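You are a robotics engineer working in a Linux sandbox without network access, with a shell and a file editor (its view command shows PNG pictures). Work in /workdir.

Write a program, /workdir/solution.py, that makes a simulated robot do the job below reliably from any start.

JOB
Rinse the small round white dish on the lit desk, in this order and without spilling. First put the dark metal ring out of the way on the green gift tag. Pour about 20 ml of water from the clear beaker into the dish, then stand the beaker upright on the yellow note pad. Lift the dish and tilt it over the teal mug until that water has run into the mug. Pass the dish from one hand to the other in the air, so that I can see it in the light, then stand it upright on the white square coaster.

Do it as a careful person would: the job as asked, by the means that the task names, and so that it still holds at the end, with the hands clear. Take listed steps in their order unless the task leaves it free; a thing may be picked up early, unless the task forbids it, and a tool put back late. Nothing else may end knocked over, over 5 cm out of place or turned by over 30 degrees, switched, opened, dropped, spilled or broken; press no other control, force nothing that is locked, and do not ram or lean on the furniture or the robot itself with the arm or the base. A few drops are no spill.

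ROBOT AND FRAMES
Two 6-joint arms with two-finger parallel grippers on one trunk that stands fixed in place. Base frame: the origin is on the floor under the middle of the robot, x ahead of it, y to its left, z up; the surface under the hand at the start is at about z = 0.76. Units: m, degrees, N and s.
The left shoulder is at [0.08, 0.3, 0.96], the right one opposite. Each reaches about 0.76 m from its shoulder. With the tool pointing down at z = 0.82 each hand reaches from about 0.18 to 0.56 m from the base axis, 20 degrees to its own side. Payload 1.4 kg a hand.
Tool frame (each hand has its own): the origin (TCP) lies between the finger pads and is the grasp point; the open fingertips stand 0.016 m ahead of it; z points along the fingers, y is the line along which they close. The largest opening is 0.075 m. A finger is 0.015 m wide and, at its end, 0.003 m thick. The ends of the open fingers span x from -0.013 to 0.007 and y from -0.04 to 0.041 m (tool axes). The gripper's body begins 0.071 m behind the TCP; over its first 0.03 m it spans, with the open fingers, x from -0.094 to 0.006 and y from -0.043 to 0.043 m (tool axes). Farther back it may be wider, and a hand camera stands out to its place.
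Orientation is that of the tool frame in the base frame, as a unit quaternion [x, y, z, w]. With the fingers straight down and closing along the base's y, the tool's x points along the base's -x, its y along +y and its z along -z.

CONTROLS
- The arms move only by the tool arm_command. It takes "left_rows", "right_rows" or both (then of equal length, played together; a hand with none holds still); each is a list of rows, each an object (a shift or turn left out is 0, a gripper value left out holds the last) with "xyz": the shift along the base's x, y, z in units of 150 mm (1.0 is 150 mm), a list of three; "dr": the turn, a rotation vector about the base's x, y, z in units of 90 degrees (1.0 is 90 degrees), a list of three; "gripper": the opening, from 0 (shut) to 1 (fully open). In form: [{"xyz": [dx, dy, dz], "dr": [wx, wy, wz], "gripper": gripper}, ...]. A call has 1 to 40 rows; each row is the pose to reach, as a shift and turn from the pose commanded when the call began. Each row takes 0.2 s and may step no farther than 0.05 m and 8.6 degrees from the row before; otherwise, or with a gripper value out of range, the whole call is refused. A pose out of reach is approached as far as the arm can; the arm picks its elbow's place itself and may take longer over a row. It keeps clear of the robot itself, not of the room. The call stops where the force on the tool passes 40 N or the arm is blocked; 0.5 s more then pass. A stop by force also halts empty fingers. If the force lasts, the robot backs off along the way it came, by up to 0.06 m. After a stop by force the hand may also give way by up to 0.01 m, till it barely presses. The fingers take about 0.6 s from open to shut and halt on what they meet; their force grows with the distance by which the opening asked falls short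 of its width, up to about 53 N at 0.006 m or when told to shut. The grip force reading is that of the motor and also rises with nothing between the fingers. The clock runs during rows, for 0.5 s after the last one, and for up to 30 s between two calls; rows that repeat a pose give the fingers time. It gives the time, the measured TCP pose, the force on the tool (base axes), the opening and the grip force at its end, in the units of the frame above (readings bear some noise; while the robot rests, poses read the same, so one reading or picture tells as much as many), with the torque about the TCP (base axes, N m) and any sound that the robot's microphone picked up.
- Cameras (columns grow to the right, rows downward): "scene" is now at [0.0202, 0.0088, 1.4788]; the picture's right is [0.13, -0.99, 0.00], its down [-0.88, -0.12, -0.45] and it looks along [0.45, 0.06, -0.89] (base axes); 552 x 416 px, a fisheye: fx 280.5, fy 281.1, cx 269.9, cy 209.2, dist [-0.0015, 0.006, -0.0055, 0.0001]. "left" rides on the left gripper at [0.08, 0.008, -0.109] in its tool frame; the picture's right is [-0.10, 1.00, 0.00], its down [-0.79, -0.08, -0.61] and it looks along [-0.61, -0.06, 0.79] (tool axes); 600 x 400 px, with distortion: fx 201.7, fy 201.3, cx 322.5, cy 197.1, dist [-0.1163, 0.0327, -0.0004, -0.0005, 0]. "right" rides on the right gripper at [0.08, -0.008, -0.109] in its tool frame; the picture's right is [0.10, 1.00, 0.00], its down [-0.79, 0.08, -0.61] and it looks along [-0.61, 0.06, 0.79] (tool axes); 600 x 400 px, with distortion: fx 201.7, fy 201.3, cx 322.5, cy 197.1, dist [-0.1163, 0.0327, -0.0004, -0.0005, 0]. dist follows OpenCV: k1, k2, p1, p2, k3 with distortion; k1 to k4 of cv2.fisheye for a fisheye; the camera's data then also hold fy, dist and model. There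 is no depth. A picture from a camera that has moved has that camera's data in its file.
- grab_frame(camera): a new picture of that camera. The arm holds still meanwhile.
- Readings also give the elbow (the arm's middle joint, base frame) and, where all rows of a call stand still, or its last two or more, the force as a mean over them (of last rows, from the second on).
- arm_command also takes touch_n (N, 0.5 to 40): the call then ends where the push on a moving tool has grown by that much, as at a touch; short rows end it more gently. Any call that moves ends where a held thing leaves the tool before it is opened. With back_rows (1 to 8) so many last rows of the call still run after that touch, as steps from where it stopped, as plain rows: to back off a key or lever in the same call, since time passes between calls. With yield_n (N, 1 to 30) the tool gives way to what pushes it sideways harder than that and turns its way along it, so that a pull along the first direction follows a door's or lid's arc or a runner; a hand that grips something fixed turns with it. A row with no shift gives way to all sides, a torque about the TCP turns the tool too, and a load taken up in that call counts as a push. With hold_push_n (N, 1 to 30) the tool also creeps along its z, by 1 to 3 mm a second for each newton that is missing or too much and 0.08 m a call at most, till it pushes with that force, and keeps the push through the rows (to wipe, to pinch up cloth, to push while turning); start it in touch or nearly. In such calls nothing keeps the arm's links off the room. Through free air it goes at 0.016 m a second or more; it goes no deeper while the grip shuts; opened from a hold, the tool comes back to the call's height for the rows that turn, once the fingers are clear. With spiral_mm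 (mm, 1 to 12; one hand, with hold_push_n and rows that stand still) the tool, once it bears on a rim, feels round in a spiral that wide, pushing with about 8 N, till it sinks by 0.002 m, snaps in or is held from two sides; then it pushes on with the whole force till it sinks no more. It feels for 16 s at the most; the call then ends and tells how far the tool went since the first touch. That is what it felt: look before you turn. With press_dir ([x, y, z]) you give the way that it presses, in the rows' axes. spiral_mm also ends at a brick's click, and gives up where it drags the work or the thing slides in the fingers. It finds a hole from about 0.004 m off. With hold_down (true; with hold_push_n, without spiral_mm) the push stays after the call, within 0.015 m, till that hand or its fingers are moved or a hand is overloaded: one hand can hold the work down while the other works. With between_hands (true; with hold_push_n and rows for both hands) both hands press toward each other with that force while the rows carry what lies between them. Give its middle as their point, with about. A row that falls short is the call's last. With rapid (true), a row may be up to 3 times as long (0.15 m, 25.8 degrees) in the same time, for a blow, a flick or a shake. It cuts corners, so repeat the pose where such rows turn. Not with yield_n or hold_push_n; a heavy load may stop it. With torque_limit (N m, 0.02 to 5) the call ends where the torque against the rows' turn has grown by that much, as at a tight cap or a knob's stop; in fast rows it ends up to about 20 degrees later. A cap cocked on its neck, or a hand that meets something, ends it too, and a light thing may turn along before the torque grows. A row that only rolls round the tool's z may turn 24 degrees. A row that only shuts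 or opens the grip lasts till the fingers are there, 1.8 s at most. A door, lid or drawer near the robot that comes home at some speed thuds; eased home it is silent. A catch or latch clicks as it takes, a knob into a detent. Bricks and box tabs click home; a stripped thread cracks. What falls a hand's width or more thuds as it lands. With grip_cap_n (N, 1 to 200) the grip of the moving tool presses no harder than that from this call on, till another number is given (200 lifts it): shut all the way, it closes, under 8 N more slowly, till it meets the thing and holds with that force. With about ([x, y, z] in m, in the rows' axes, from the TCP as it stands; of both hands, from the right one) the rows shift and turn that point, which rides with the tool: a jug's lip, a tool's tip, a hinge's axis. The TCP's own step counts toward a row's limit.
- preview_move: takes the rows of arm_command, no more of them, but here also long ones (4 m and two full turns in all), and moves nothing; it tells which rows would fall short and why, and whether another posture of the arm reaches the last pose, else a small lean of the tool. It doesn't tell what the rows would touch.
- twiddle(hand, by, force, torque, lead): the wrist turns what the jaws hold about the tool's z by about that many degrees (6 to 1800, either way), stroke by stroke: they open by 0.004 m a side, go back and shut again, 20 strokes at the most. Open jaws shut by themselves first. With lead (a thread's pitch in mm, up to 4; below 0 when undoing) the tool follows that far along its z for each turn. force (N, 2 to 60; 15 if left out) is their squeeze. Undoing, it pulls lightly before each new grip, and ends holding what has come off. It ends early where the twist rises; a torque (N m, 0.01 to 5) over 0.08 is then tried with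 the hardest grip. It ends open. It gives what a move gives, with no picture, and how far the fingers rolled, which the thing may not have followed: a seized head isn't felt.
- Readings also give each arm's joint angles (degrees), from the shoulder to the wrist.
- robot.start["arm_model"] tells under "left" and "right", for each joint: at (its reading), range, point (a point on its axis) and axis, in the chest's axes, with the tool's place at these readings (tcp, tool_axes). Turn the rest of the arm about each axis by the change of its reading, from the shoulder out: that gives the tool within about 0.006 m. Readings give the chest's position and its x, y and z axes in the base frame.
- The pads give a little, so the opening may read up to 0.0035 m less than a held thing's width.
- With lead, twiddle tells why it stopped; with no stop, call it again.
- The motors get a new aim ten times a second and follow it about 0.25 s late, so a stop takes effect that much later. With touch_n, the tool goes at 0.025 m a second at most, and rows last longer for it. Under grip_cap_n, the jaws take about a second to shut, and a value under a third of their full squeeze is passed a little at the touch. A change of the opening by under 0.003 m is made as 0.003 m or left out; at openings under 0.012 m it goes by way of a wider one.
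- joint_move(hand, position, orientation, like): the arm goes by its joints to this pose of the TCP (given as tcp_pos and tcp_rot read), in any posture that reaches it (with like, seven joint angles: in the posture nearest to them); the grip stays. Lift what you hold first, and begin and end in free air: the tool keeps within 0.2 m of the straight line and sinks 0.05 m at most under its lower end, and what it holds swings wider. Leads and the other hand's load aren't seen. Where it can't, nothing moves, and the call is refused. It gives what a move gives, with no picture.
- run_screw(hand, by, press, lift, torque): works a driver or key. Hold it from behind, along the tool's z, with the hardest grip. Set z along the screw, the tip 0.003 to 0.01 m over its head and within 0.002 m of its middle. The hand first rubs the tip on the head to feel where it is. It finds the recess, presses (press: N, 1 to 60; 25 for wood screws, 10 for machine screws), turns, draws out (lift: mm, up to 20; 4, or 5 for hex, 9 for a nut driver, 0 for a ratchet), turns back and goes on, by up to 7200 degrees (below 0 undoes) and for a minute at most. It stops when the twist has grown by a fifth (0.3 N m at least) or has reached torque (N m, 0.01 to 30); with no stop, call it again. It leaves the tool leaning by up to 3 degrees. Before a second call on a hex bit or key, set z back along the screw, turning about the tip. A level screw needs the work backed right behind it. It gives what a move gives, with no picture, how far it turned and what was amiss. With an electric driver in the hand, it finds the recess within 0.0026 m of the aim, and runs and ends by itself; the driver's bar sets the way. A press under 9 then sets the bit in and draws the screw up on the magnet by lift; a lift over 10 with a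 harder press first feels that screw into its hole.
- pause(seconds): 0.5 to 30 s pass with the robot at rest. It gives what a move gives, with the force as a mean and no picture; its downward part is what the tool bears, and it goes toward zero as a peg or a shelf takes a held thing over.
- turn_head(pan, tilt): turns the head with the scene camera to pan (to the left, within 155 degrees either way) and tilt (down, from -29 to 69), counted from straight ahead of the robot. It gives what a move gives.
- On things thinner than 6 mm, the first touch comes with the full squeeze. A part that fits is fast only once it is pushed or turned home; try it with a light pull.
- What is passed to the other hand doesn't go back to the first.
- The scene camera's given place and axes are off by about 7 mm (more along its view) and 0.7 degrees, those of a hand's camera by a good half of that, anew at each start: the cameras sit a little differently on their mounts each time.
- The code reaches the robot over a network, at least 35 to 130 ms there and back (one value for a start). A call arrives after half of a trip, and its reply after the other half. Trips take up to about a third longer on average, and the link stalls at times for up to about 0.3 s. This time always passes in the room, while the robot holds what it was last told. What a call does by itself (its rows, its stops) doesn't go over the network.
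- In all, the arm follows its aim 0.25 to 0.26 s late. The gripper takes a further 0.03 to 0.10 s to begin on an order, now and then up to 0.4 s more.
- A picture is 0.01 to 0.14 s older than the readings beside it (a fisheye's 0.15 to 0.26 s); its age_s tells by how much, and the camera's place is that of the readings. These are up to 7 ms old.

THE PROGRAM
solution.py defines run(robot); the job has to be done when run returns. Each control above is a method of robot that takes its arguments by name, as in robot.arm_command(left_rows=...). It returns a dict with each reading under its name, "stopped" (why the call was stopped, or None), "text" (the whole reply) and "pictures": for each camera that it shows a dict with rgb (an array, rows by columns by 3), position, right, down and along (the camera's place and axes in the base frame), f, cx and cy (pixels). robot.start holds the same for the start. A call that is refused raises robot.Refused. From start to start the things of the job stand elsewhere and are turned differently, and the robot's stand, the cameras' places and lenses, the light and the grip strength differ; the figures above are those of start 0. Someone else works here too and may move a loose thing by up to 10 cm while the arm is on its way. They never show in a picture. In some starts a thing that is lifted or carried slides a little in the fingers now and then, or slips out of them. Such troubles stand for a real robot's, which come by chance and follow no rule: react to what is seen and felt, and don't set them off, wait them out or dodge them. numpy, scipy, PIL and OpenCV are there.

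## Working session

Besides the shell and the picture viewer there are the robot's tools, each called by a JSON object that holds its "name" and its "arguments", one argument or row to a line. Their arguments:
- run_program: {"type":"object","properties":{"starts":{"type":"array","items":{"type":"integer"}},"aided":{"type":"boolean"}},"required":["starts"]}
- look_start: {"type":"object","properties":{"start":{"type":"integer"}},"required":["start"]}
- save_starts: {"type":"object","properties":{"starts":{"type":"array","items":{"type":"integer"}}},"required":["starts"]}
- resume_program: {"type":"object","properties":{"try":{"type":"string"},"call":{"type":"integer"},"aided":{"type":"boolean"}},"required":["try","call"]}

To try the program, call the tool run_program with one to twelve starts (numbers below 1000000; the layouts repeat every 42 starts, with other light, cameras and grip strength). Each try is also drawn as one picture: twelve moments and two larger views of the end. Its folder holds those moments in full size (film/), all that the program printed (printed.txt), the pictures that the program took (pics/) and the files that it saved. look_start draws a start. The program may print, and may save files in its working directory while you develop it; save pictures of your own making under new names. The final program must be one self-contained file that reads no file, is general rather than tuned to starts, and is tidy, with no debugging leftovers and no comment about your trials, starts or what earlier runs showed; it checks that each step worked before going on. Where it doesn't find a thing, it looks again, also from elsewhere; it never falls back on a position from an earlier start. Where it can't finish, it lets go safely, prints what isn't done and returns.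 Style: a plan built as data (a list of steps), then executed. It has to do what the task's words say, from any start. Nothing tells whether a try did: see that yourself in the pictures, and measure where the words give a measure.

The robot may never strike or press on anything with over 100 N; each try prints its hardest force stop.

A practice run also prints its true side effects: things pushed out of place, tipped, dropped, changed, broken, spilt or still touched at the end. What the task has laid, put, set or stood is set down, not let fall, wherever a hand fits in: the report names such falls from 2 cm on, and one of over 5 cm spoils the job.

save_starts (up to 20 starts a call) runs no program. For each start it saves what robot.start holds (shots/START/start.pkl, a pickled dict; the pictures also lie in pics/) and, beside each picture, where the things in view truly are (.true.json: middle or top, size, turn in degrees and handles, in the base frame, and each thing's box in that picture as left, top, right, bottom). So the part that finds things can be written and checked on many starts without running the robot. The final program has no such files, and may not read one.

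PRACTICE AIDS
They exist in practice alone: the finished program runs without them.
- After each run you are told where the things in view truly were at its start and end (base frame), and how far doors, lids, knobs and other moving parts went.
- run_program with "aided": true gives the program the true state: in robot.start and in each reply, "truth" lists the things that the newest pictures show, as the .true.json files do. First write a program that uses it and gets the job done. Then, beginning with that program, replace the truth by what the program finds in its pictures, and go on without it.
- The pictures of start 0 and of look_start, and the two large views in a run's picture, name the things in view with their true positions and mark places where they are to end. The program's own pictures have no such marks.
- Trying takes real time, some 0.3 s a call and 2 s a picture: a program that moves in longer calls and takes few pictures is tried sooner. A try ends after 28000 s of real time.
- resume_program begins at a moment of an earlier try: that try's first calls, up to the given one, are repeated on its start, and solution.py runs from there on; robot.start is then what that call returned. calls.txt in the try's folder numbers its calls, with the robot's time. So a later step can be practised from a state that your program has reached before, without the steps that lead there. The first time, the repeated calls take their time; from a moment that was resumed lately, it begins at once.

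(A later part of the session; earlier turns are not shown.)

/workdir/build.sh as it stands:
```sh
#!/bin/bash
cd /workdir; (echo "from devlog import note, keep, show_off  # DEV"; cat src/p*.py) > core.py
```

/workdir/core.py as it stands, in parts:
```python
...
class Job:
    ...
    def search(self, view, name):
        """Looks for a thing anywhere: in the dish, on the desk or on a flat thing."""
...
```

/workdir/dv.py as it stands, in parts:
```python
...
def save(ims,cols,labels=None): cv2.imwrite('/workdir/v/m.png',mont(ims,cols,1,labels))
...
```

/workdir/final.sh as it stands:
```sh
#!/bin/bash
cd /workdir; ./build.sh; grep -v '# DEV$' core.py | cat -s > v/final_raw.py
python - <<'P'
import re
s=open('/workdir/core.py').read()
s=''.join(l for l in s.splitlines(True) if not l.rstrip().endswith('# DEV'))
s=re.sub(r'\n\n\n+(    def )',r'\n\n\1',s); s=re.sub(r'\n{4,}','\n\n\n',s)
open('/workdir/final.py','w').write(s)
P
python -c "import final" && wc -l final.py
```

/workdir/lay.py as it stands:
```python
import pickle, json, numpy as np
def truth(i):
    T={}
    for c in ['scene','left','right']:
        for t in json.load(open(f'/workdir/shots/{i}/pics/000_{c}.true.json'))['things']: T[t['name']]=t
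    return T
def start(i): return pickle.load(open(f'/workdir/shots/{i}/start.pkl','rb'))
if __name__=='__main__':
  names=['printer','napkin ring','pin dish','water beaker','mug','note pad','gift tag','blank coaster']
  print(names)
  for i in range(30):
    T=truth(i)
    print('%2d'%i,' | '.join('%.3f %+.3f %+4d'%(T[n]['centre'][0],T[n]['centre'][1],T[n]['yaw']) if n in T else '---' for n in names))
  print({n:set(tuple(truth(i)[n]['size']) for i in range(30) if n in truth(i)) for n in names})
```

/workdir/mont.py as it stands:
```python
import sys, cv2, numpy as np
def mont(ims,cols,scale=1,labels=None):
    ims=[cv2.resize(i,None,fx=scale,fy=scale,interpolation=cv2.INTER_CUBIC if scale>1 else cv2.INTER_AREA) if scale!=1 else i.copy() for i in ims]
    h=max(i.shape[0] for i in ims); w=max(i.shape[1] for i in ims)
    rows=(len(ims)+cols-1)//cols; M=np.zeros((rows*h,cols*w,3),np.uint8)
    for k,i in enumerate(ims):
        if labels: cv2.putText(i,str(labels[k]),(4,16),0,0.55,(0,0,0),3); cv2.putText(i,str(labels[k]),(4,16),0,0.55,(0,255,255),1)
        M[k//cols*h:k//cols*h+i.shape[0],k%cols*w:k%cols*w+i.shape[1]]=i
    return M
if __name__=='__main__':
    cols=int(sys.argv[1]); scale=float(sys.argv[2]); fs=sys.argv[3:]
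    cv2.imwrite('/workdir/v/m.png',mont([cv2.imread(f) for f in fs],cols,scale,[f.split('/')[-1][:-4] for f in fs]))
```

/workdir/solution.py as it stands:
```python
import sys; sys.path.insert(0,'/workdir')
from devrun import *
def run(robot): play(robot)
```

View /workdir/runs/052_start291/film.png

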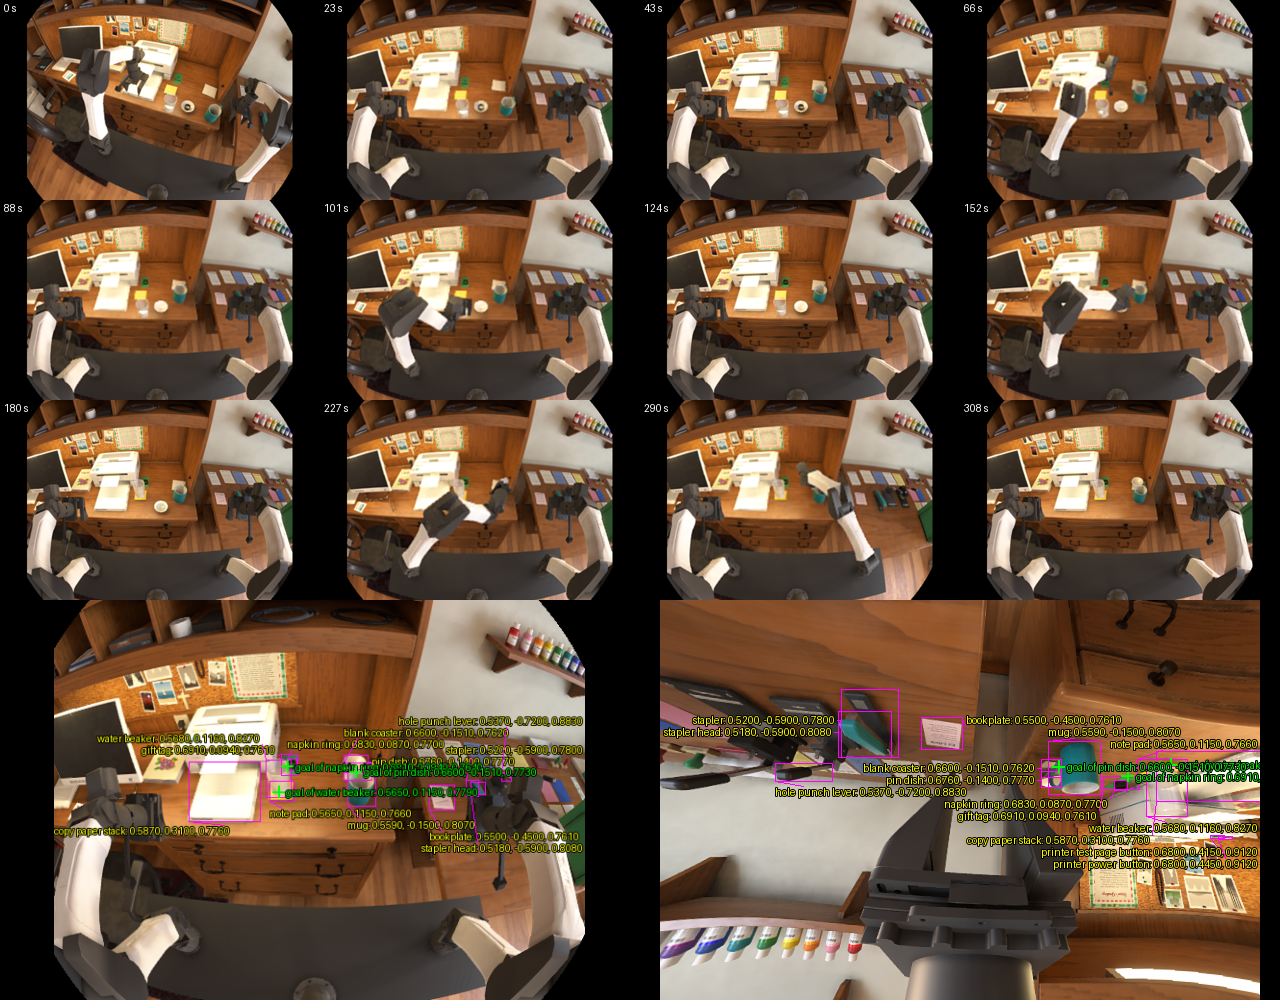

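```bash
cd /workdir; grep -n -E "grip left|held left beaker|plan beaker|spot left beaker" runs/052_start291/log.txt | cut -c1-170 | head -40; grep -h "^grip .* 0 -> 0.06" runs/0[45]*/log.txt | awk '{print $5, $6}' | sort -k2 -n | awk '{printf "%s/%s ", $1,$2}'; echo; grep -l "beaker has" runs/*/printed.txt; grep -H "held .* beaker" runs/0[345]*/log.txt | python -c "
import sys,re
for l in sys.stdin:
    m=re.search(r'moved \[([^\]]*)\]',l); v=[float(x) for x in m.group(1).split()]
    if max(map(abs,v))>6: print(l.strip()[:150])
"; ls runs/052_start291/ runs/052_start291/pics | head -120 | tr '\n' ' '
```

```text
95:grip left 0 -> 0.0348 50.4 [ 0.4678 -0.0213  0.7885] [-1.9, 1.4, 2.4]
118:grip left 0.045 -> 0.0447 0.1 [0.6786 0.0826 0.7839] [0.6, 0.3, 1.9]
139:plan beaker left 28 0.055 2.07 0.31 0.47 -14.188268781831852
140:plan beaker left 28 0.065 1.28 0.13 0.47 -14.188268781831852
141:plan beaker left 33 0.055 2.30 0.11 0.47 -24.18826878183185
142:plan beaker left 33 0.065 1.79 0.06 0.47 -29.18826878183185
143:plan beaker left 38 0.065 2.31 0.04 0.47 -29.18826878183185
144:plan beaker left 24 0.065 0.97 0.32 0.47 -9.188268781831852
145:plan beaker left 20 0.075 0.77 0.31 0.47 -9.188268781831852
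146:plan beaker right 28 0.055 1.88 0.43 1.02 45.160139227207814
147:plan beaker right 28 0.065 1.11 0.27 0.95 45.160139227207814
148:plan beaker right 33 0.055 2.21 0.25 1.03 45.160139227207814
149:plan beaker right 33 0.065 1.71 0.18 0.97 45.160139227207814
150:plan beaker right 38 0.065 2.28 0.09 1.07 45.160139227207814
151:plan beaker right 24 0.065 0.72 0.43 0.95 45.160139227207814
152:plan beaker right 20 0.075 0.47 0.43 0.95 45.160139227207814
156:spot left beaker score 0.77 off [-3.9 -0.2 -2.1] sd [0.5 0.2 0.2]
160:spot left beaker score 0.76 off [ 0.2 -0.1  0.1] sd [0.3 0.2 0.1]
163:grip left 0 -> 0.0681 50.5 [0.4461 0.0831 0.8274] [-2.5, 1.2, 2.6]
166:held left beaker score 0.77 moved [29.5  1.9  5. ] [-0.6  2.   1.2] gap 0.0676
169:held left beaker score 0.77 moved [0. 0. 0.] [0. 0. 0.] gap 0.0676
174:held left beaker score 0.65 moved [ 1.7 -2.2  3. ] [ 0.6 -1.9 -1.1] gap 0.067
178:grip left 0.075 -> 0.0751 0.1 [0.4666 0.1031 0.8591] [-2.8, 1.3, 2.6]
196:plan beaker left 28 0.055 2.06 0.31 0.49 -11.751931751460432
197:plan beaker left 28 0.065 1.27 0.13 0.49 -11.751931751460432
198:plan beaker left 33 0.055 2.29 0.11 0.49 -26.751931751460432
199:plan beaker left 33 0.065 1.78 0.06 0.49 -26.751931751460432
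200:plan beaker left 38 0.065 2.30 0.04 0.49 -26.751931751460432
201:plan beaker left 24 0.065 0.95 0.32 0.49 -6.7519317514604325
202:plan beaker left 20 0.075 0.75 0.31 0.49 -6.7519317514604325
203:plan beaker right 28 0.055 1.88 0.43 1.04 45.267617267351966
204:plan beaker right 28 0.065 1.11 0.27 0.96 45.267617267351966
205:plan beaker right 33 0.055 2.21 0.25 1.05 45.267617267351966
206:plan beaker right 33 0.065 1.71 0.18 0.98 45.267617267351966
207:plan beaker right 38 0.065 2.28 0.09 1.11 45.267617267351966
208:plan beaker right 24 0.065 0.72 0.43 0.96 45.267617267351966
209:plan beaker right 20 0.075 0.47 0.43 0.96 45.267617267351966
213:spot left beaker score 0.86 off [-1.7 -1.5  0. ] sd [0.4 0.2 0.2]
217:spot left beaker score 0.88 off [ 1.4  1.  -0.2] sd [0.3 0.2 0.1]
220:grip left 0 -> 0.0681 50.7 [0.4587 0.099  0.8258] [-3.2, 0.4, 1.4]
0.0664/49.6 0.0676/49.6 0.0679/49.8 0.0675/49.9 0.0666/50.0 0.0681/50.5 0.0681/50.7 0.0667/50.8 0.0686/50.9 0.0686/51.0 0.0681/51.1 0.0682/51.1 0.0678/51.2 0.0686/52.7 0.067/53.0 0.0679/53.0 0.0683/53.8 0.0666/54.6 0.068/54.7 0.0663/54.8 0.0684/54.9 0.0665/55.4 0.0689/55.6 0.0677/55.7 0.0683/55.9 0.0689/55.9 0.0663/56.0 0.0689/56.1 0.0689/56.2 0.0689/56.2 0.0672/56.4 0.069/56.4 0.0683/57.4 0.0682/57.5 0.0686/57.7 0.0686/57.8 0.0685/58.0 0.0671/59.9 0.0668/60.0 0.0689/60.0 
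runs/030_start45/printed.txt
runs/031_start56/printed.txt
runs/031_start71/printed.txt
runs/052_start291/printed.txt
runs/030_start42/log.txt:held left beaker score 0.70 moved [17.8 -0.2 -1. ] [-0.1  0.7  0.1] gap 0.068
runs/030_start45/log.txt:held left beaker score 0.70 moved [19.7 -2.4  6.1] [ 0.5  0.9 -1. ] gap 0.0674
runs/030_start50/log.txt:held left beaker score 0.74 moved [16.5 -0.6 -0.7] [ 0.1 -0.  -0.2] gap 0.0664
runs/030_start55/log.txt:held left beaker score 0.76 moved [14.9 -0.5  1.9] [ 0.1 -0.4 -0.2] gap 0.0666
runs/030_start65/log.txt:held left beaker score 0.60 moved [15.4 -1.4  3.3] [ 0.2  0.1 -0.5] gap 0.0676
runs/031_start44/log.txt:held left beaker score 0.70 moved [14.4  0.4 -0.3] [-0.1  0.4  0.2] gap 0.0683
runs/031_start47/log.txt:held left beaker score 0.65 moved [15.9 -0.6  0.5] [ 0.3  0.5 -0.5] gap 0.067
runs/031_start50/log.txt:held left beaker score 0.77 moved [13.8 -0.9  0.9] [ 0.2 -0.4 -0.4] gap 0.0664
runs/031_start56/log.txt:held left beaker score 0.82 moved [18.9  0.1 -1.1] [ 0.1  0.4 -0.1] gap 0.0679
runs/031_start60/log.txt:held left beaker score 0.77 moved [15.4  0.1 -0.3] [-0.2  0.2  0.3] gap 0.0672
runs/031_start71/log.txt:held left beaker score 0.74 moved [20.2 -0.7 -2. ] [-0.1  1.6  0.1] gap 0.0665
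runs/052_start291/log.txt:held left beaker score 0.77 moved [29.5  1.9  5. ] [-0.6  2.   1.2] gap 0.0676
runs/052_start291/: calls.txt film film.png k001_scene.jpg k001_scene.pkl k002_scene.jpg k002_scene.pkl k003_left_dish.jpg k003_left_dish.pkl k004_left_dish.jpg k004_left_dish.pkl k005_left_dish.jpg k005_left_dish.pkl k006_scene.jpg k006_scene.pkl k007_right_dish.jpg k007_right_dish.pkl k008_right_dish.jpg k008_right_dish.pkl k009_right_dish.jpg k009_right_dish.pkl k010_scene.jpg k010_scene.pkl k011_left_dish.jpg k011_left_dish.pkl k012_left_ring.jpg k012_left_ring.pkl k013_left_dish.jpg k013_left_dish.pkl k014_left_ring.jpg k014_left_ring.pkl k015_left_held.jpg k015_left_held.pkl k016_scene.jpg k016_scene.pkl k017_left_held.jpg k017_left_held.pkl k018_left_tag.jpg k018_left_tag.pkl k019_left_held.jpg k019_left_held.pkl k020_left_tag.jpg k020_left_tag.pkl k021_left_ring.jpg k021_left_ring.pkl k022_scene.jpg k022_scene.pkl k023_scene.jpg k023_scene.pkl k024_left_beaker.jpg k024_left_beaker.pkl k025_left_beaker.jpg k025_left_beaker.pkl k026_left_held.jpg k026_left_held.pkl k027_left_held.jpg k027_left_held.pkl k028_left_held.jpg k028_left_held.pkl k029_scene.jpg k029_scene.pkl k030_scene.jpg k030_scene.pkl k031_left_beaker.jpg k031_left_beaker.pkl k032_left_beaker.jpg k032_left_beaker.pkl k033_left_held.jpg k033_left_held.pkl k034_left_held.jpg k034_left_held.pkl k035_scene.jpg k035_scene.pkl k036_left_held.jpg k036_left_held.pkl k037_left_dish.jpg k037_left_dish.pkl k038_gauge.jpg k038_gauge.pkl k039_left_dish.jpg k039_left_dish.pkl k040_left_held.jpg k040_left_held.pkl k041_left_dish.jpg k041_left_dish.pkl k042_gauge.jpg k042_gauge.pkl k043_left_dish.jpg k043_left_dish.pkl k044_left_held.jpg k044_left_held.pkl k045_left_dish.jpg k045_left_dish.pkl k046_left_held.jpg k046_left_held.pkl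 k047_left_dish.jpg k047_left_dish.pkl k048_gauge.jpg k048_gauge.pkl k049_left_dish.jpg k049_left_dish.pkl k050_scene.jpg k050_scene.pkl k051_left_held.jpg k051_left_held.pkl k052_left_pad.jpg k052_left_pad.pkl k053_left_held.jpg k053_left_held.pkl k054_left_pad.jpg k054_left_pad.pkl k055_left_beaker.jpg k055_left_beaker.pkl k056_scene.jpg k056_scene.pkl k057_scene.jpg k057_scene.pkl k058_left_dish.jpg k058_left_dish.pkl 
```

```bash
cd /workdir; sed -n 153,182p runs/052_start291/log.txt | cut -c1-190; python - <<'P'
from dv import *
ims=[];lab=[]
for n in 'k025_left_beaker k026_left_held k027_left_held k028_left_held k032_left_beaker k033_left_held'.split():
    im=cv2.imread('runs/052_start291/%s.jpg'%n); ims.append(cv2.resize(im,(600,400))); lab.append(n)
save(ims,3,lab)
P
grep -n "" runs/052_start291/calls.txt | sed -n 60,70p | cut -c1-200
```

```text
drive left 94.1 to [0.3631 0.1061 0.845 ] off [-1.4  1.  -2.4] [ 0.3  0.1 -0.1] bias [-0.33 -0.18 -0.08  0.24 -0.43 -0.09] gap 0.0748
look left turn [ 0.26  0.22 -0.22] sd [0.08 0.18 0.15] doubt 0.6
  > k024_left_beaker
spot left beaker score 0.77 off [-3.9 -0.2 -2.1] sd [0.5 0.2 0.2]
drive left 96.1 to [0.3908 0.0982 0.83  ] off [-1.   1.5 -1.8] [ 0.3  0.6 -0.3] bias [-0.13 -0.1  -0.11 -0.17 -0.06  0.03] gap 0.0748
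look left turn [ 0.17  0.22 -0.06] sd [0.08 0.19 0.14] doubt 0.6
  > k025_left_beaker
spot left beaker score 0.76 off [ 0.2 -0.1  0.1] sd [0.3 0.2 0.1]
drive left 97.9 to [0.3908 0.0982 0.83  ] off [ 0.9 -0.9 -0.2] [0.1 0.2 0.2] bias [-0.16 -0.15 -0.11 -0.62 -0.13 -0.1 ] gap 0.0748
drive left 100.8 to [0.4441 0.0847 0.825 ] off [ 1.6 -1.7  2.6] [-0.3 -0.6 -0.1] bias [-0.16 -0.15 -0.11 -0.62 -0.13 -0.1 ] gap 0.0748
grip left 0 -> 0.0681 50.5 [0.4461 0.0831 0.8274] [-2.5, 1.2, 2.6]
drive left 104.5 to [0.4461 0.0831 0.8674] off [ 1.3 -0.1  1.5] [-0.2 -0.3 -0.1] bias [-0.16 -0.12 -0.08 -0.44 -0.13 -0.1 ] gap 0.0676
  > k026_left_held
held left beaker score 0.77 moved [29.5  1.9  5. ] [-0.6  2.   1.2] gap 0.0676
look left turn [-0.12  0.03  0.01] sd [0.12 0.19 0.17] doubt 0.6
  > k027_left_held
held left beaker score 0.77 moved [0. 0. 0.] [0. 0. 0.] gap 0.0676
look left turn [-0.09  0.18  0.11] sd [0.12 0.18 0.17] doubt 0.6
drive left 107.2 to [0.4474 0.083  0.906 ] off [ 0.   0.3 -0.4] [0.  0.1 0. ] bias [-0.16 -0.14 -0.08 -0.47 -0.13 -0.1 ] gap 0.0676
drive left 109.9 to [0.4648 0.1036 0.8963] off [0.4 0.1 1.4] [-0.1  0.2 -0.3] bias [-0.03  0.05  0.02 -0.74  0.21  0.04] gap 0.067
  > k028_left_held
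held left beaker score 0.65 moved [ 1.7 -2.2  3. ] [ 0.6 -1.9 -1.1] gap 0.067
look left turn [-0.17 -0.11 -0.02] sd [0.11 0.16 0.17] doubt 0.6
drive left 113.0 to [0.466  0.104  0.8568] off [ 0.8 -0.6  2.8] [-0.5 -0.7 -0. ] bias [-0.03  0.05  0.02 -0.74  0.21  0.04] gap 0.067
drive left 114.5 to [0.466  0.104  0.8568] off [ 0.8 -0.6  2.2] [-0.2 -0.5 -0. ] bias [-0.03  0.05  0.02 -0.74  0.21  0.04] gap 0.067
grip left 0.075 -> 0.0751 0.1 [0.4666 0.1031 0.8591] [-2.8, 1.3, 2.6]
way out [0. 0. 0.] 0.09522556687039246 0.09522556687039246
drive left 118.0 to [0.3832 0.0867 0.8791] off [ 1.8 -1.8  0.4] [-0.3 -0.5  0.2] bias [-0.07 -0.21  0.18 -0.39 -0.01 -0.04] gap 0.0751
drive left 121.8 to [0.29 0.37 0.97] off [0.2 0.7 0.9] [ 0.6 -0.7  0.1] bias [-0.1   0.25 -0.1  -0.03 -0.16 -0.04] gap 0.0751
SETBACK pour 20 ml into the dish the beaker has slid in the fingers
60:60 109.9 s grab_frame
61:61 113.0 s arm_command
62:62 114.5 s arm_command
63:63 115.7 s arm_command
64:64 118.0 s arm_command
65:65 121.8 s arm_command
66:66 122.9 s turn_head
67:67 123.9 s pause
68:68 124.0 s grab_frame
69:69 124.3 s grab_frame
70:70 129.6 s arm_command
```

View /workdir/v/m.png

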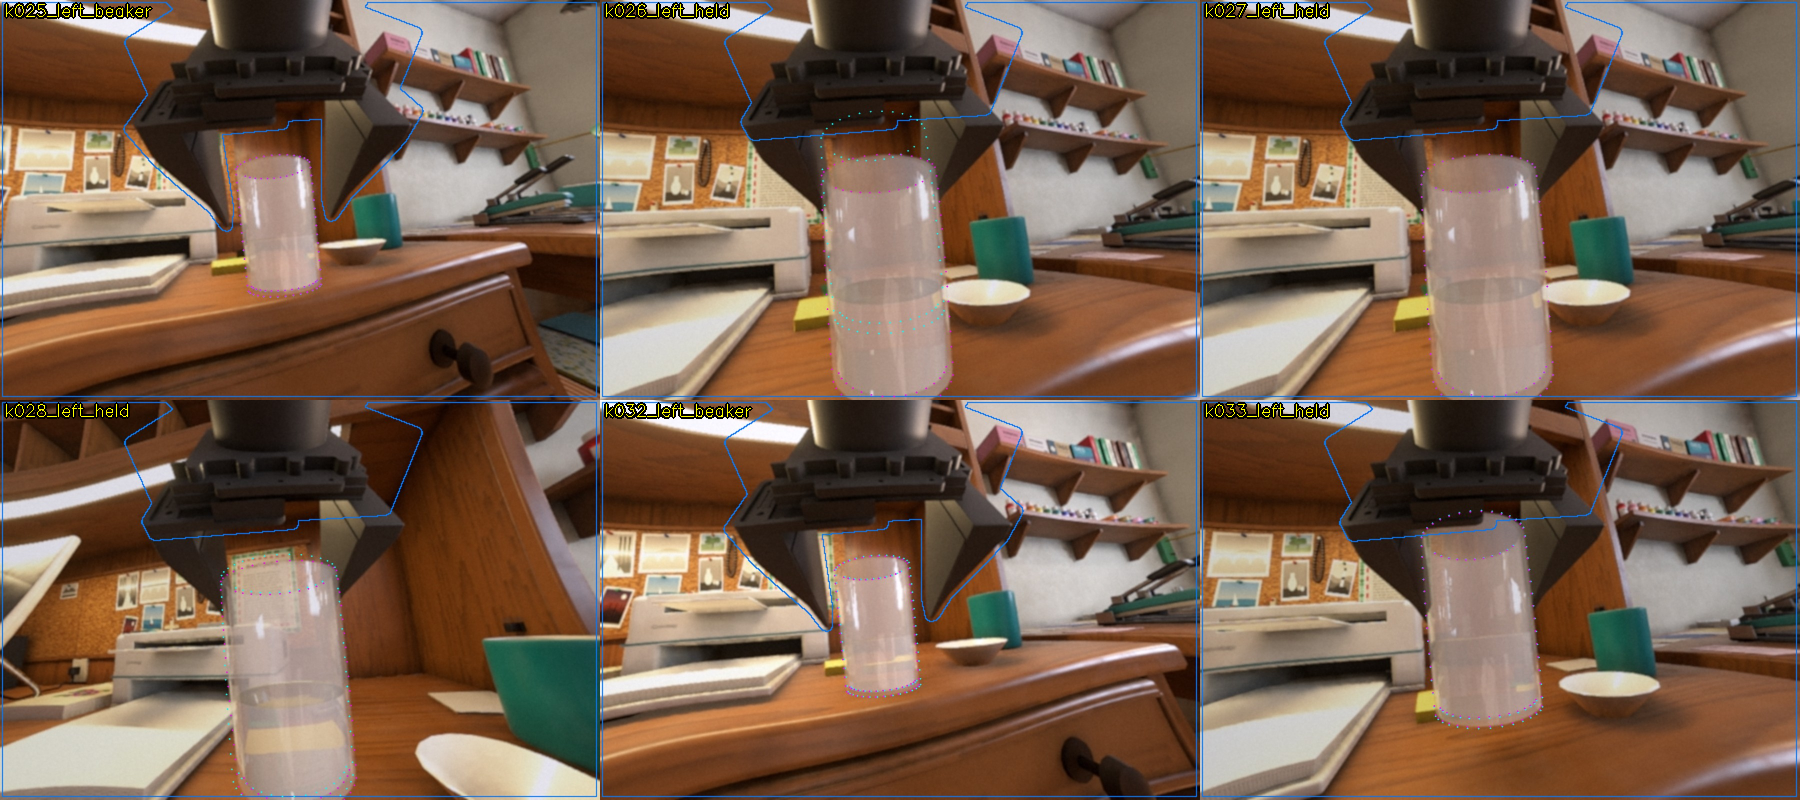

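```bash
cd /workdir; ./final.sh; cp final.py solution.py; cp final.py fallback_053.py; grep -n -E "DEV|note\(|[^_.a-z]keep\(|open\(|devrun|pickle|truth" solution.py; python -m pyflakes solution.py 2>&1 | head; sed -n 1,40p solution.py; grep -n "#" solution.py | grep -v -- "-----" | cut -c1-200; ls runs | sed 's/.*start//' | sort -n | uniq | tail -5
```

```text
2086 final.py
python3.13: No module named pyflakes
"""Rinses the dish: ring to the tag, water into the dish, beaker to the pad, dish emptied, passed and put on the coaster.

The head camera finds the desk and the things on it. The hand cameras correct the arms' errors before
each grip and each set-down, and gauge the water. PLAN, at the end, lists the steps.
"""

import collections
import contextlib
import copy
import itertools

import cv2
import numpy as np
from scipy.ndimage import gaussian_filter1d
from scipy.spatial.transform import Rotation

# ----------------------------------------------------------------------------
# Geometry. Lengths are in m, angles in degrees, poses are 4 x 4 matrices.
# ----------------------------------------------------------------------------

EX, EY, UP = np.eye(3)


def vec(*values):
    return np.array(values, float)


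def unit(v):
    return v / np.maximum(np.linalg.norm(v, axis=-1, keepdims=True), 1e-12)


def turn(rotvec):
    return Rotation.from_rotvec(rotvec, degrees=True).as_matrix()


def rotvec_of(R):
    return Rotation.from_matrix(R).as_rotvec(degrees=True)


def heading_vec(heading):
18:# Geometry. Lengths are in m, angles in degrees, poses are 4 x 4 matrices.
110:# Pictures and the fitting of outlines
113:SHADES = {  # weights of log red, green and blue that make a thing stand out against wood
341:# The things of the job. A thing's frame lies in the middle of its foot, z up.
345:ROUND = {  # foot radius, top radius, height
351:FLAT = {  # width, length, thickness
356:LOOKS = {  # the shade that shows the thing, and its usual step at the thing's edge
361:GLASS, GLASS_FLOOR = 0.003, 0.0035  # thickness of the beaker's wall and floor
417:# The hands as their own cameras see them (tool axes; the right hand mirrors the left)
424:FINGERS = {  # side: thickness at FINGER_Z, x of the back at the root, set-off of the inner edge at both ends
461:# The arms and what they must keep clear of
466:JOINT_LOW = vec(-80, -60, 30, -88, 2, -118)  # with a straighter elbow, friction reads as a force that stops the arm
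470:FURNITURE = {  # boxes, from the front right corner of the desk
587:        self.whim = np.zeros(12)  # shifts the liking for poses, so that a new attempt goes another way
588:        self.leeway = 0.0  # how much closer to the mug, and farther out on a support, a late attempt may go
654:Way = collections.namedtuple("Way", "cost lack graze tightest path")  # room lacking of what is wanted, and of what is needed
729:# Finding things in pictures
732:TINTS = {  # ranges of log(green / red) and log(blue / green)
736:WORK_AREA = (vec(0.0, 0.0), vec(0.45, 0.44))  # on the desk, from its front right corner
737:DESK_EDGES = (  # corners, a point on the brighter side and the step in shade, from the same corner
764:    slack = 0.0 if view.fisheye else 0.08  # a hand's camera shows stronger casts
885:# Water
892:STEADY_FLOW = 18.0  # ml a second; a weak stream clings to the beaker's wall
893:LIP_HOLD = 1.0  # degrees of tilt past the brim before any water runs
894:LIP_FLOW = 1.15  # ml a second for each squared degree of tilt beyond that
965:# Where the hands truly are: a Kalman filter over the arms' errors and the things' places
968:ARM_ERRORS = (  # usual value and spread
969:    ((0,) * 6, (0.5, 0.5, 0.5, 1.6, 1.3, 3.2)),  # zero of each joint
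970:    ((0, 0.06, 0.1, 0.3, 0, 0), (0.01, 0.05, 0.1, 0.3, 0.6, 0.6)),  # give of each joint per N m
971:    ((0,) * 6, (0.6,) * 6),  # gain of each joint
972:    ((-0.2, -1.2), (0.3, 0.4)),  # lean of the shoulder
973:    ((0, 0, -0.003), (0.009, 0.008, 0.003)),  # shift of the shoulder
974:    ((0,) * 6, (0.001,) * 3 + (0.4,) * 3),  # pose of the tool on the wrist
975:    ((0,) * 6, (0.0014, 0.0014, 0.0011, 0.2, 0.2, 0.22)),  # what holds near one posture only
1058:# Moving a hand and looking with it
1061:FRICTION_LAG = vec(0.13, 0.58, 0.34, 0.24, 0.24, 0.24)  # degrees by which each joint trails its command
1062:JOINT_GIVE = vec(0.72, 0.72, 0.72, 2.9, 2.9, 2.9)  # degrees per N m
1065:BRISK, CAREFUL, SLOW = (0.036, 7.0), (0.018, 4.5), (0.007, 2.5)  # m and degrees a row
1168:        if self.unsure_moves and learn:  # a stop leaves the commanded pose unknown; where the arm ends up tells it
1307:# The robot and what it knows of the desk
1425:# Choosing grips. A grip is the tool's pose in the frame of the thing, for a hand heading along x.
1430:LEANS = {  # by how much and toward which side (0: toward the hand) a thing may lean as it is set down
1435:BEAKER_GRIPS = (  # pitch, height and cost
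1699:# The steps
1704:FIRST_LOOKS = ((0, 72, 0), (20, 50, 55), (-15, 60, -55))  # swing, pitch and roll of the hand
1705:GAUGE_LOOKS = ((0, 0.04, 0.05), (10, 0.02, 0.02), (0, 0.02, 0.075), (-8, 0.03, 0.06))  # tilt, set-back and rise of the beaker
1706:WAITING_PLACES = {"left": vec(0.05, 0.52, 0.87), "right": vec(0.04, -0.09, 0.92)}  # for a load, from the desk's corner
1769:    with contextlib.suppress(Setback):  # the load may meet the desk sooner than expected
1884:    for _ in range(2):  # a closer look may put the chosen pose at the end of the arm's reach
1994:    dish, weights = giver.held, [0.25]  # of the giver's own reading, and then of each sighting
2004:        reach = 0.009 / np.sqrt(sum(weights))  # a fit farther off has taken in something white behind the dish
2041:# The plan
2073:        except (Setback, job.robot.Refused, LookupError, ValueError) as setback:  # a blank picture can fail a fit
234
247
249
291
333
```

{"name": "run_program", "arguments": {
  "starts": [5003,7741,12345,31416,271828,999331,60221,141421,866025,57721,693147,420013]
}}

```text
start 5003: the program ran to its end; ended at 255 s after 135 calls; force stops 0; side effects: none; picture: runs/053_start5003/film.png
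truly, at the start (base frame, m): napkin ring middle [0.42, 0.03, 0.773], turned -90.0 degrees; gift tag middle [0.638, 0.092, 0.761], turned -115.0 degrees; water beaker middle [0.42, 0.134, 0.815], turned -99.0 degrees; pin dish middle [0.42, 0.03, 0.773], turned -90.0 degrees; note pad middle [0.535, 0.081, 0.766], turned 1.0 degrees; mug middle [0.481, -0.133, 0.807], turned 132.0 degrees; blank coaster middle [0.612, -0.062, 0.762], turned -179.0 degrees; copy paper stack middle [0.537, 0.36, 0.776], turned -90.0 degrees; bookplate middle [0.5, -0.4, 0.761], turned -94.0 degrees; desk light switch middle [0.588, -0.158, 0.866], slid to 0.012 (shut 0.0, open 0.012); stapler head middle [0.468, -0.54, 0.808], turned to -0.0 degrees (shut 0.0, open 12.0); desk top drawer middle [0.547, 0.223, 0.663], slid to 0.0 (shut 0.0, open 0.368); stapler middle [0.47, -0.54, 0.78], turned -90.0 degrees; printer test page button middle [0.63, 0.465, 0.912], slid to -0.0 (shut 0.0, open 0.002); printer power button middle [0.63, 0.495, 0.912], slid to -0.0 (shut 0.0, open 0.002); printer middle [0.611, 0.36, 0.834], turned -90.0 degrees
truly, at the end (base frame, m): napkin ring middle [0.641, 0.091, 0.77], turned -84.0 degrees; gift tag middle [0.639, 0.092, 0.761], turned -115.0 degrees; water beaker middle [0.538, 0.08, 0.827], turned -69.0 degrees; pin dish middle [0.63, -0.076, 0.777], turned 144.0 degrees; note pad middle [0.535, 0.081, 0.766], turned 1.0 degrees; mug middle [0.418, -0.053, 0.807], turned 127.0 degrees; blank coaster middle [0.612, -0.062, 0.762], turned -179.0 degrees; stapler head middle [0.468, -0.54, 0.808], turned to -0.0 degrees (shut 0.0, open 12.0); bookplate middle [0.5, -0.4, 0.761], turned -94.0 degrees; copy paper stack middle [0.537, 0.36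, 0.776], turned -90.0 degrees; stapler middle [0.47, -0.54, 0.78], turned -90.0 degrees; printer test page button middle [0.63, 0.465, 0.912], slid to -0.0 (shut 0.0, open 0.002); hole punch lever middle [0.487, -0.67, 0.883], turned to -0.0 degrees (shut 0.0, open 32.0); printer power button middle [0.63, 0.495, 0.912], slid to -0.0 (shut 0.0, open 0.002); hole punch ram middle [0.51, -0.67, 0.797], slid to -0.0 (shut 0.0, open 0.016); hole punch middle [0.5, -0.67, 0.791], turned -90.0 degrees
truly, parts that move: desk light switch slides from 0 (shut) to 12 (open) mm: 12 at the start, 12 to 12 on the way, 12 at the end; stapler head turns from 0 (shut) to 12 (open) degrees: -0 at the start, -0 to -0 on the way, -0 at the end; desk top drawer slides from 0 (shut) to 368 (open) mm: 0 at the start, 0 to 0 on the way, 0 at the end; printer test page button slides from 0 (shut) to 2 (open) mm: -0 at the start, -0 to -0 on the way, -0 at the end; printer power button slides from 0 (shut) to 2 (open) mm: -0 at the start, -0 to -0 on the way, -0 at the end; hole punch lever turns from 0 (shut) to 32 (open) degrees: -0 at the start, -0 to -0 on the way, -0 at the end; hole punch ram slides from 0 (shut) to 16 (open) mm: -0 at the start, -0 to -0 on the way, -0 at the end; desk middle drawer slides from 0 (shut) to 368 (open) mm: 0 at the start, 0 to 0 on the way, 0 at the end
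The job is done.

start 7741: the program ran to its end; ended at 235 s after 132 calls; force stops 0; side effects: none; picture: runs/053_start7741/film.png
truly, at the start (base frame, m): napkin ring middle [0.42, 0.03, 0.773], turned -90.0 degrees; gift tag middle [0.673, 0.07, 0.761], turned -71.0 degrees; water beaker middle [0.42, 0.17, 0.815], turned -90.0 degrees; pin dish middle [0.42, 0.03, 0.773], turned -90.0 degrees; note pad middle [0.515, 0.165, 0.766], turned -90.0 degrees; mug middle [0.473, -0.153, 0.807], turned 177.0 degrees; blank coaster middle [0.624, -0.059, 0.762], turned 179.0 degrees; copy paper stack middle [0.537, 0.36, 0.776], turned -90.0 degrees; bookplate middle [0.5, -0.4, 0.761], turned -94.0 degrees; desk light switch middle [0.588, -0.158, 0.866], slid to 0.012 (shut 0.0, open 0.012); stapler head middle [0.468, -0.54, 0.808], turned to -0.0 degrees (shut 0.0, open 12.0); stapler middle [0.47, -0.54, 0.78], turned -90.0 degrees; desk top drawer middle [0.547, 0.223, 0.663], slid to 0.0 (shut 0.0, open 0.368); printer test page button middle [0.63, 0.465, 0.912], slid to -0.0 (shut 0.0, open 0.002); printer power button middle [0.63, 0.495, 0.912], slid to -0.0 (shut 0.0, open 0.002); printer middle [0.611, 0.36, 0.834], turned -90.0 degrees
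truly, at the end (base frame, m): napkin ring middle [0.678, 0.071, 0.77], turned -65.0 degrees; gift tag middle [0.673, 0.07, 0.761], turned -71.0 degrees; water beaker middle [0.517, 0.165, 0.827], turned -51.0 degrees; pin dish middle [0.623, -0.06, 0.777], turned -1.0 degrees; note pad middle [0.515, 0.165, 0.766], turned -90.0 degrees; mug middle [0.473, -0.153, 0.807], turned 177.0 degrees; blank coaster middle [0.624, -0.059, 0.762], turned 179.0 degrees; stapler head middle [0.468, -0.54, 0.808], turned to -0.0 degrees (shut 0.0, open 12.0); bookplate middle [0.5, -0.4, 0.761], turned -94.0 degrees; copy paper stack middle [0.537, 0.36, 0.776], turned -90.0 degrees; stapler middle [0.47, -0.54, 0.78], turned -90.0 degrees; printer test page button middle [0.63, 0.465, 0.912], slid to -0.0 (shut 0.0, open 0.002); printer power button middle [0.63, 0.495, 0.912], slid to -0.0 (shut 0.0, open 0.002); hole punch lever middle [0.487, -0.67, 0.883], turned to -0.0 degrees (shut 0.0, open 32.0); desk light switch middle [0.588, -0.158, 0.866], slid to 0.012 (shut 0.0, open 0.012); hole punch ram middle [0.51, -0.67, 0.797], slid to -0.0 (shut 0.0, open 0.016)
truly, parts that move: desk light switch slides from 0 (shut) to 12 (open) mm: 12 at the start, 12 to 12 on the way, 12 at the end; stapler head turns from 0 (shut) to 12 (open) degrees: -0 at the start, -0 to -0 on the way, -0 at the end; desk top drawer slides from 0 (shut) to 368 (open) mm: 0 at the start, 0 to 0 on the way, 0 at the end; printer test page button slides from 0 (shut) to 2 (open) mm: -0 at the start, -0 to -0 on the way, -0 at the end; printer power button slides from 0 (shut) to 2 (open) mm: -0 at the start, -0 to -0 on the way, -0 at the end; hole punch ram slides from 0 (shut) to 16 (open) mm: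 -0 at the start, -0 to -0 on the way, -0 at the end; hole punch lever turns from 0 (shut) to 32 (open) degrees: -0 at the start, -0 to -0 on the way, -0 at the end; desk middle drawer slides from 0 (shut) to 368 (open) mm: 0 at the start, 0 to 0 on the way, 0 at the end
The job is done.

start 12345: the program ran to its end; ended at 239 s after 130 calls; force stops 0; side effects: none; picture: runs/053_start12345/film.png
truly, at the start (base frame, m): napkin ring middle [0.47, -0.02, 0.773], turned -90.0 degrees; gift tag middle [0.691, 0.094, 0.761], turned -87.0 degrees; water beaker middle [0.433, 0.086, 0.815], turned 68.0 degrees; pin dish middle [0.47, -0.02, 0.773], turned -90.0 degrees; note pad middle [0.565, 0.115, 0.766], turned -90.0 degrees; mug middle [0.466, -0.187, 0.807], turned -41.0 degrees; blank coaster middle [0.66, -0.151, 0.762], turned 81.0 degrees; copy paper stack middle [0.587, 0.31, 0.776], turned -90.0 degrees; bookplate middle [0.55, -0.45, 0.761], turned -94.0 degrees; desk light switch middle [0.638, -0.208, 0.866], slid to 0.012 (shut 0.0, open 0.012); printer power button middle [0.68, 0.445, 0.912], slid to -0.0 (shut 0.0, open 0.002); stapler head middle [0.518, -0.59, 0.808], turned to -0.0 degrees (shut 0.0, open 12.0); desk top drawer middle [0.597, 0.173, 0.663], slid to 0.0 (shut 0.0, open 0.368); stapler middle [0.52, -0.59, 0.78], turned -90.0 degrees; folded glasses middle [0.48, 0.61, 0.781], turned -140.0 degrees; printer middle [0.661, 0.31, 0.834], turned -90.0 degrees
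truly, at the end (base frame, m): napkin ring middle [0.676, 0.088, 0.77], turned -74.0 degrees; gift tag middle [0.691, 0.094, 0.761], turned -87.0 degrees; water beaker middle [0.568, 0.115, 0.827], turned 75.0 degrees; pin dish middle [0.665, -0.148, 0.777], turned 156.0 degrees; note pad middle [0.565, 0.115, 0.766], turned -90.0 degrees; mug middle [0.466, -0.187, 0.807], turned -41.0 degrees; blank coaster middle [0.66, -0.151, 0.762], turned 81.0 degrees; bookplate middle [0.55, -0.45, 0.761], turned -94.0 degrees; stapler head middle [0.518, -0.59, 0.808], turned to -0.0 degrees (shut 0.0, open 12.0); copy paper stack middle [0.587, 0.31, 0.776], turned -90.0 degrees; stapler middle [0.52, -0.59, 0.78], turned -90.0 degrees; printer test page button middle [0.68, 0.415, 0.912], slid to -0.0 (shut 0.0, open 0.002); printer power button middle [0.68, 0.445, 0.912], slid to -0.0 (shut 0.0, open 0.002); hole punch lever middle [0.537, -0.72, 0.883], turned to -0.0 degrees (shut 0.0, open 32.0)
truly, parts that move: desk light switch slides from 0 (shut) to 12 (open) mm: 12 at the start, 12 to 12 on the way, 12 at the end; printer power button slides from 0 (shut) to 2 (open) mm: -0 at the start, -0 to -0 on the way, -0 at the end; stapler head turns from 0 (shut) to 12 (open) degrees: -0 at the start, -0 to -0 on the way, -0 at the end; desk top drawer slides from 0 (shut) to 368 (open) mm: 0 at the start, 0 to 0 on the way, 0 at the end; hole punch lever turns from 0 (shut) to 32 (open) degrees: -0 at the start, -0 to -0 on the way, -0 at the end; desk middle drawer slides from 0 (shut) to 368 (open) mm: 0 at the start, 0 to 0 on the way, 0 at the end; printer toner lid turns from 0 (shut) to 80 (open) degrees: -0 at the start, -0 to -0 on the way, -0 at the end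; printer test page button slides from 0 (shut) to 2 (open) mm: -0 at the start, -0 to -0 on the way, -0 at the end
The job is done.

start 31416: the program ran to its end; ended at 247 s after 136 calls; force stops 0; side effects: none; picture: runs/053_start31416/film.png
truly, at the start (base frame, m): napkin ring middle [0.47, 0.03, 0.773], turned -90.0 degrees; gift tag middle [0.699, 0.128, 0.761], turned -168.0 degrees; water beaker middle [0.47, 0.17, 0.815], turned -90.0 degrees; pin dish middle [0.47, 0.03, 0.773], turned -90.0 degrees; note pad middle [0.565, 0.165, 0.766], turned -90.0 degrees; mug middle [0.477, -0.115, 0.807], turned 60.0 degrees; blank coaster middle [0.679, -0.014, 0.762], turned 77.0 degrees; bookplate middle [0.55, -0.4, 0.761], turned -94.0 degrees; copy paper stack middle [0.587, 0.36, 0.776], turned -90.0 degrees; stapler head middle [0.518, -0.54, 0.808], turned to -0.0 degrees (shut 0.0, open 12.0); desk light switch middle [0.638, -0.158, 0.866], slid to 0.012 (shut 0.0, open 0.012); stapler middle [0.52, -0.54, 0.78], turned -90.0 degrees; desk top drawer middle [0.597, 0.223, 0.663], slid to 0.0 (shut 0.0, open 0.368); printer test page button middle [0.68, 0.465, 0.912], slid to -0.0 (shut 0.0, open 0.002); printer power button middle [0.68, 0.495, 0.912], slid to -0.0 (shut 0.0, open 0.002); printer middle [0.661, 0.36, 0.834], turned -90.0 degrees
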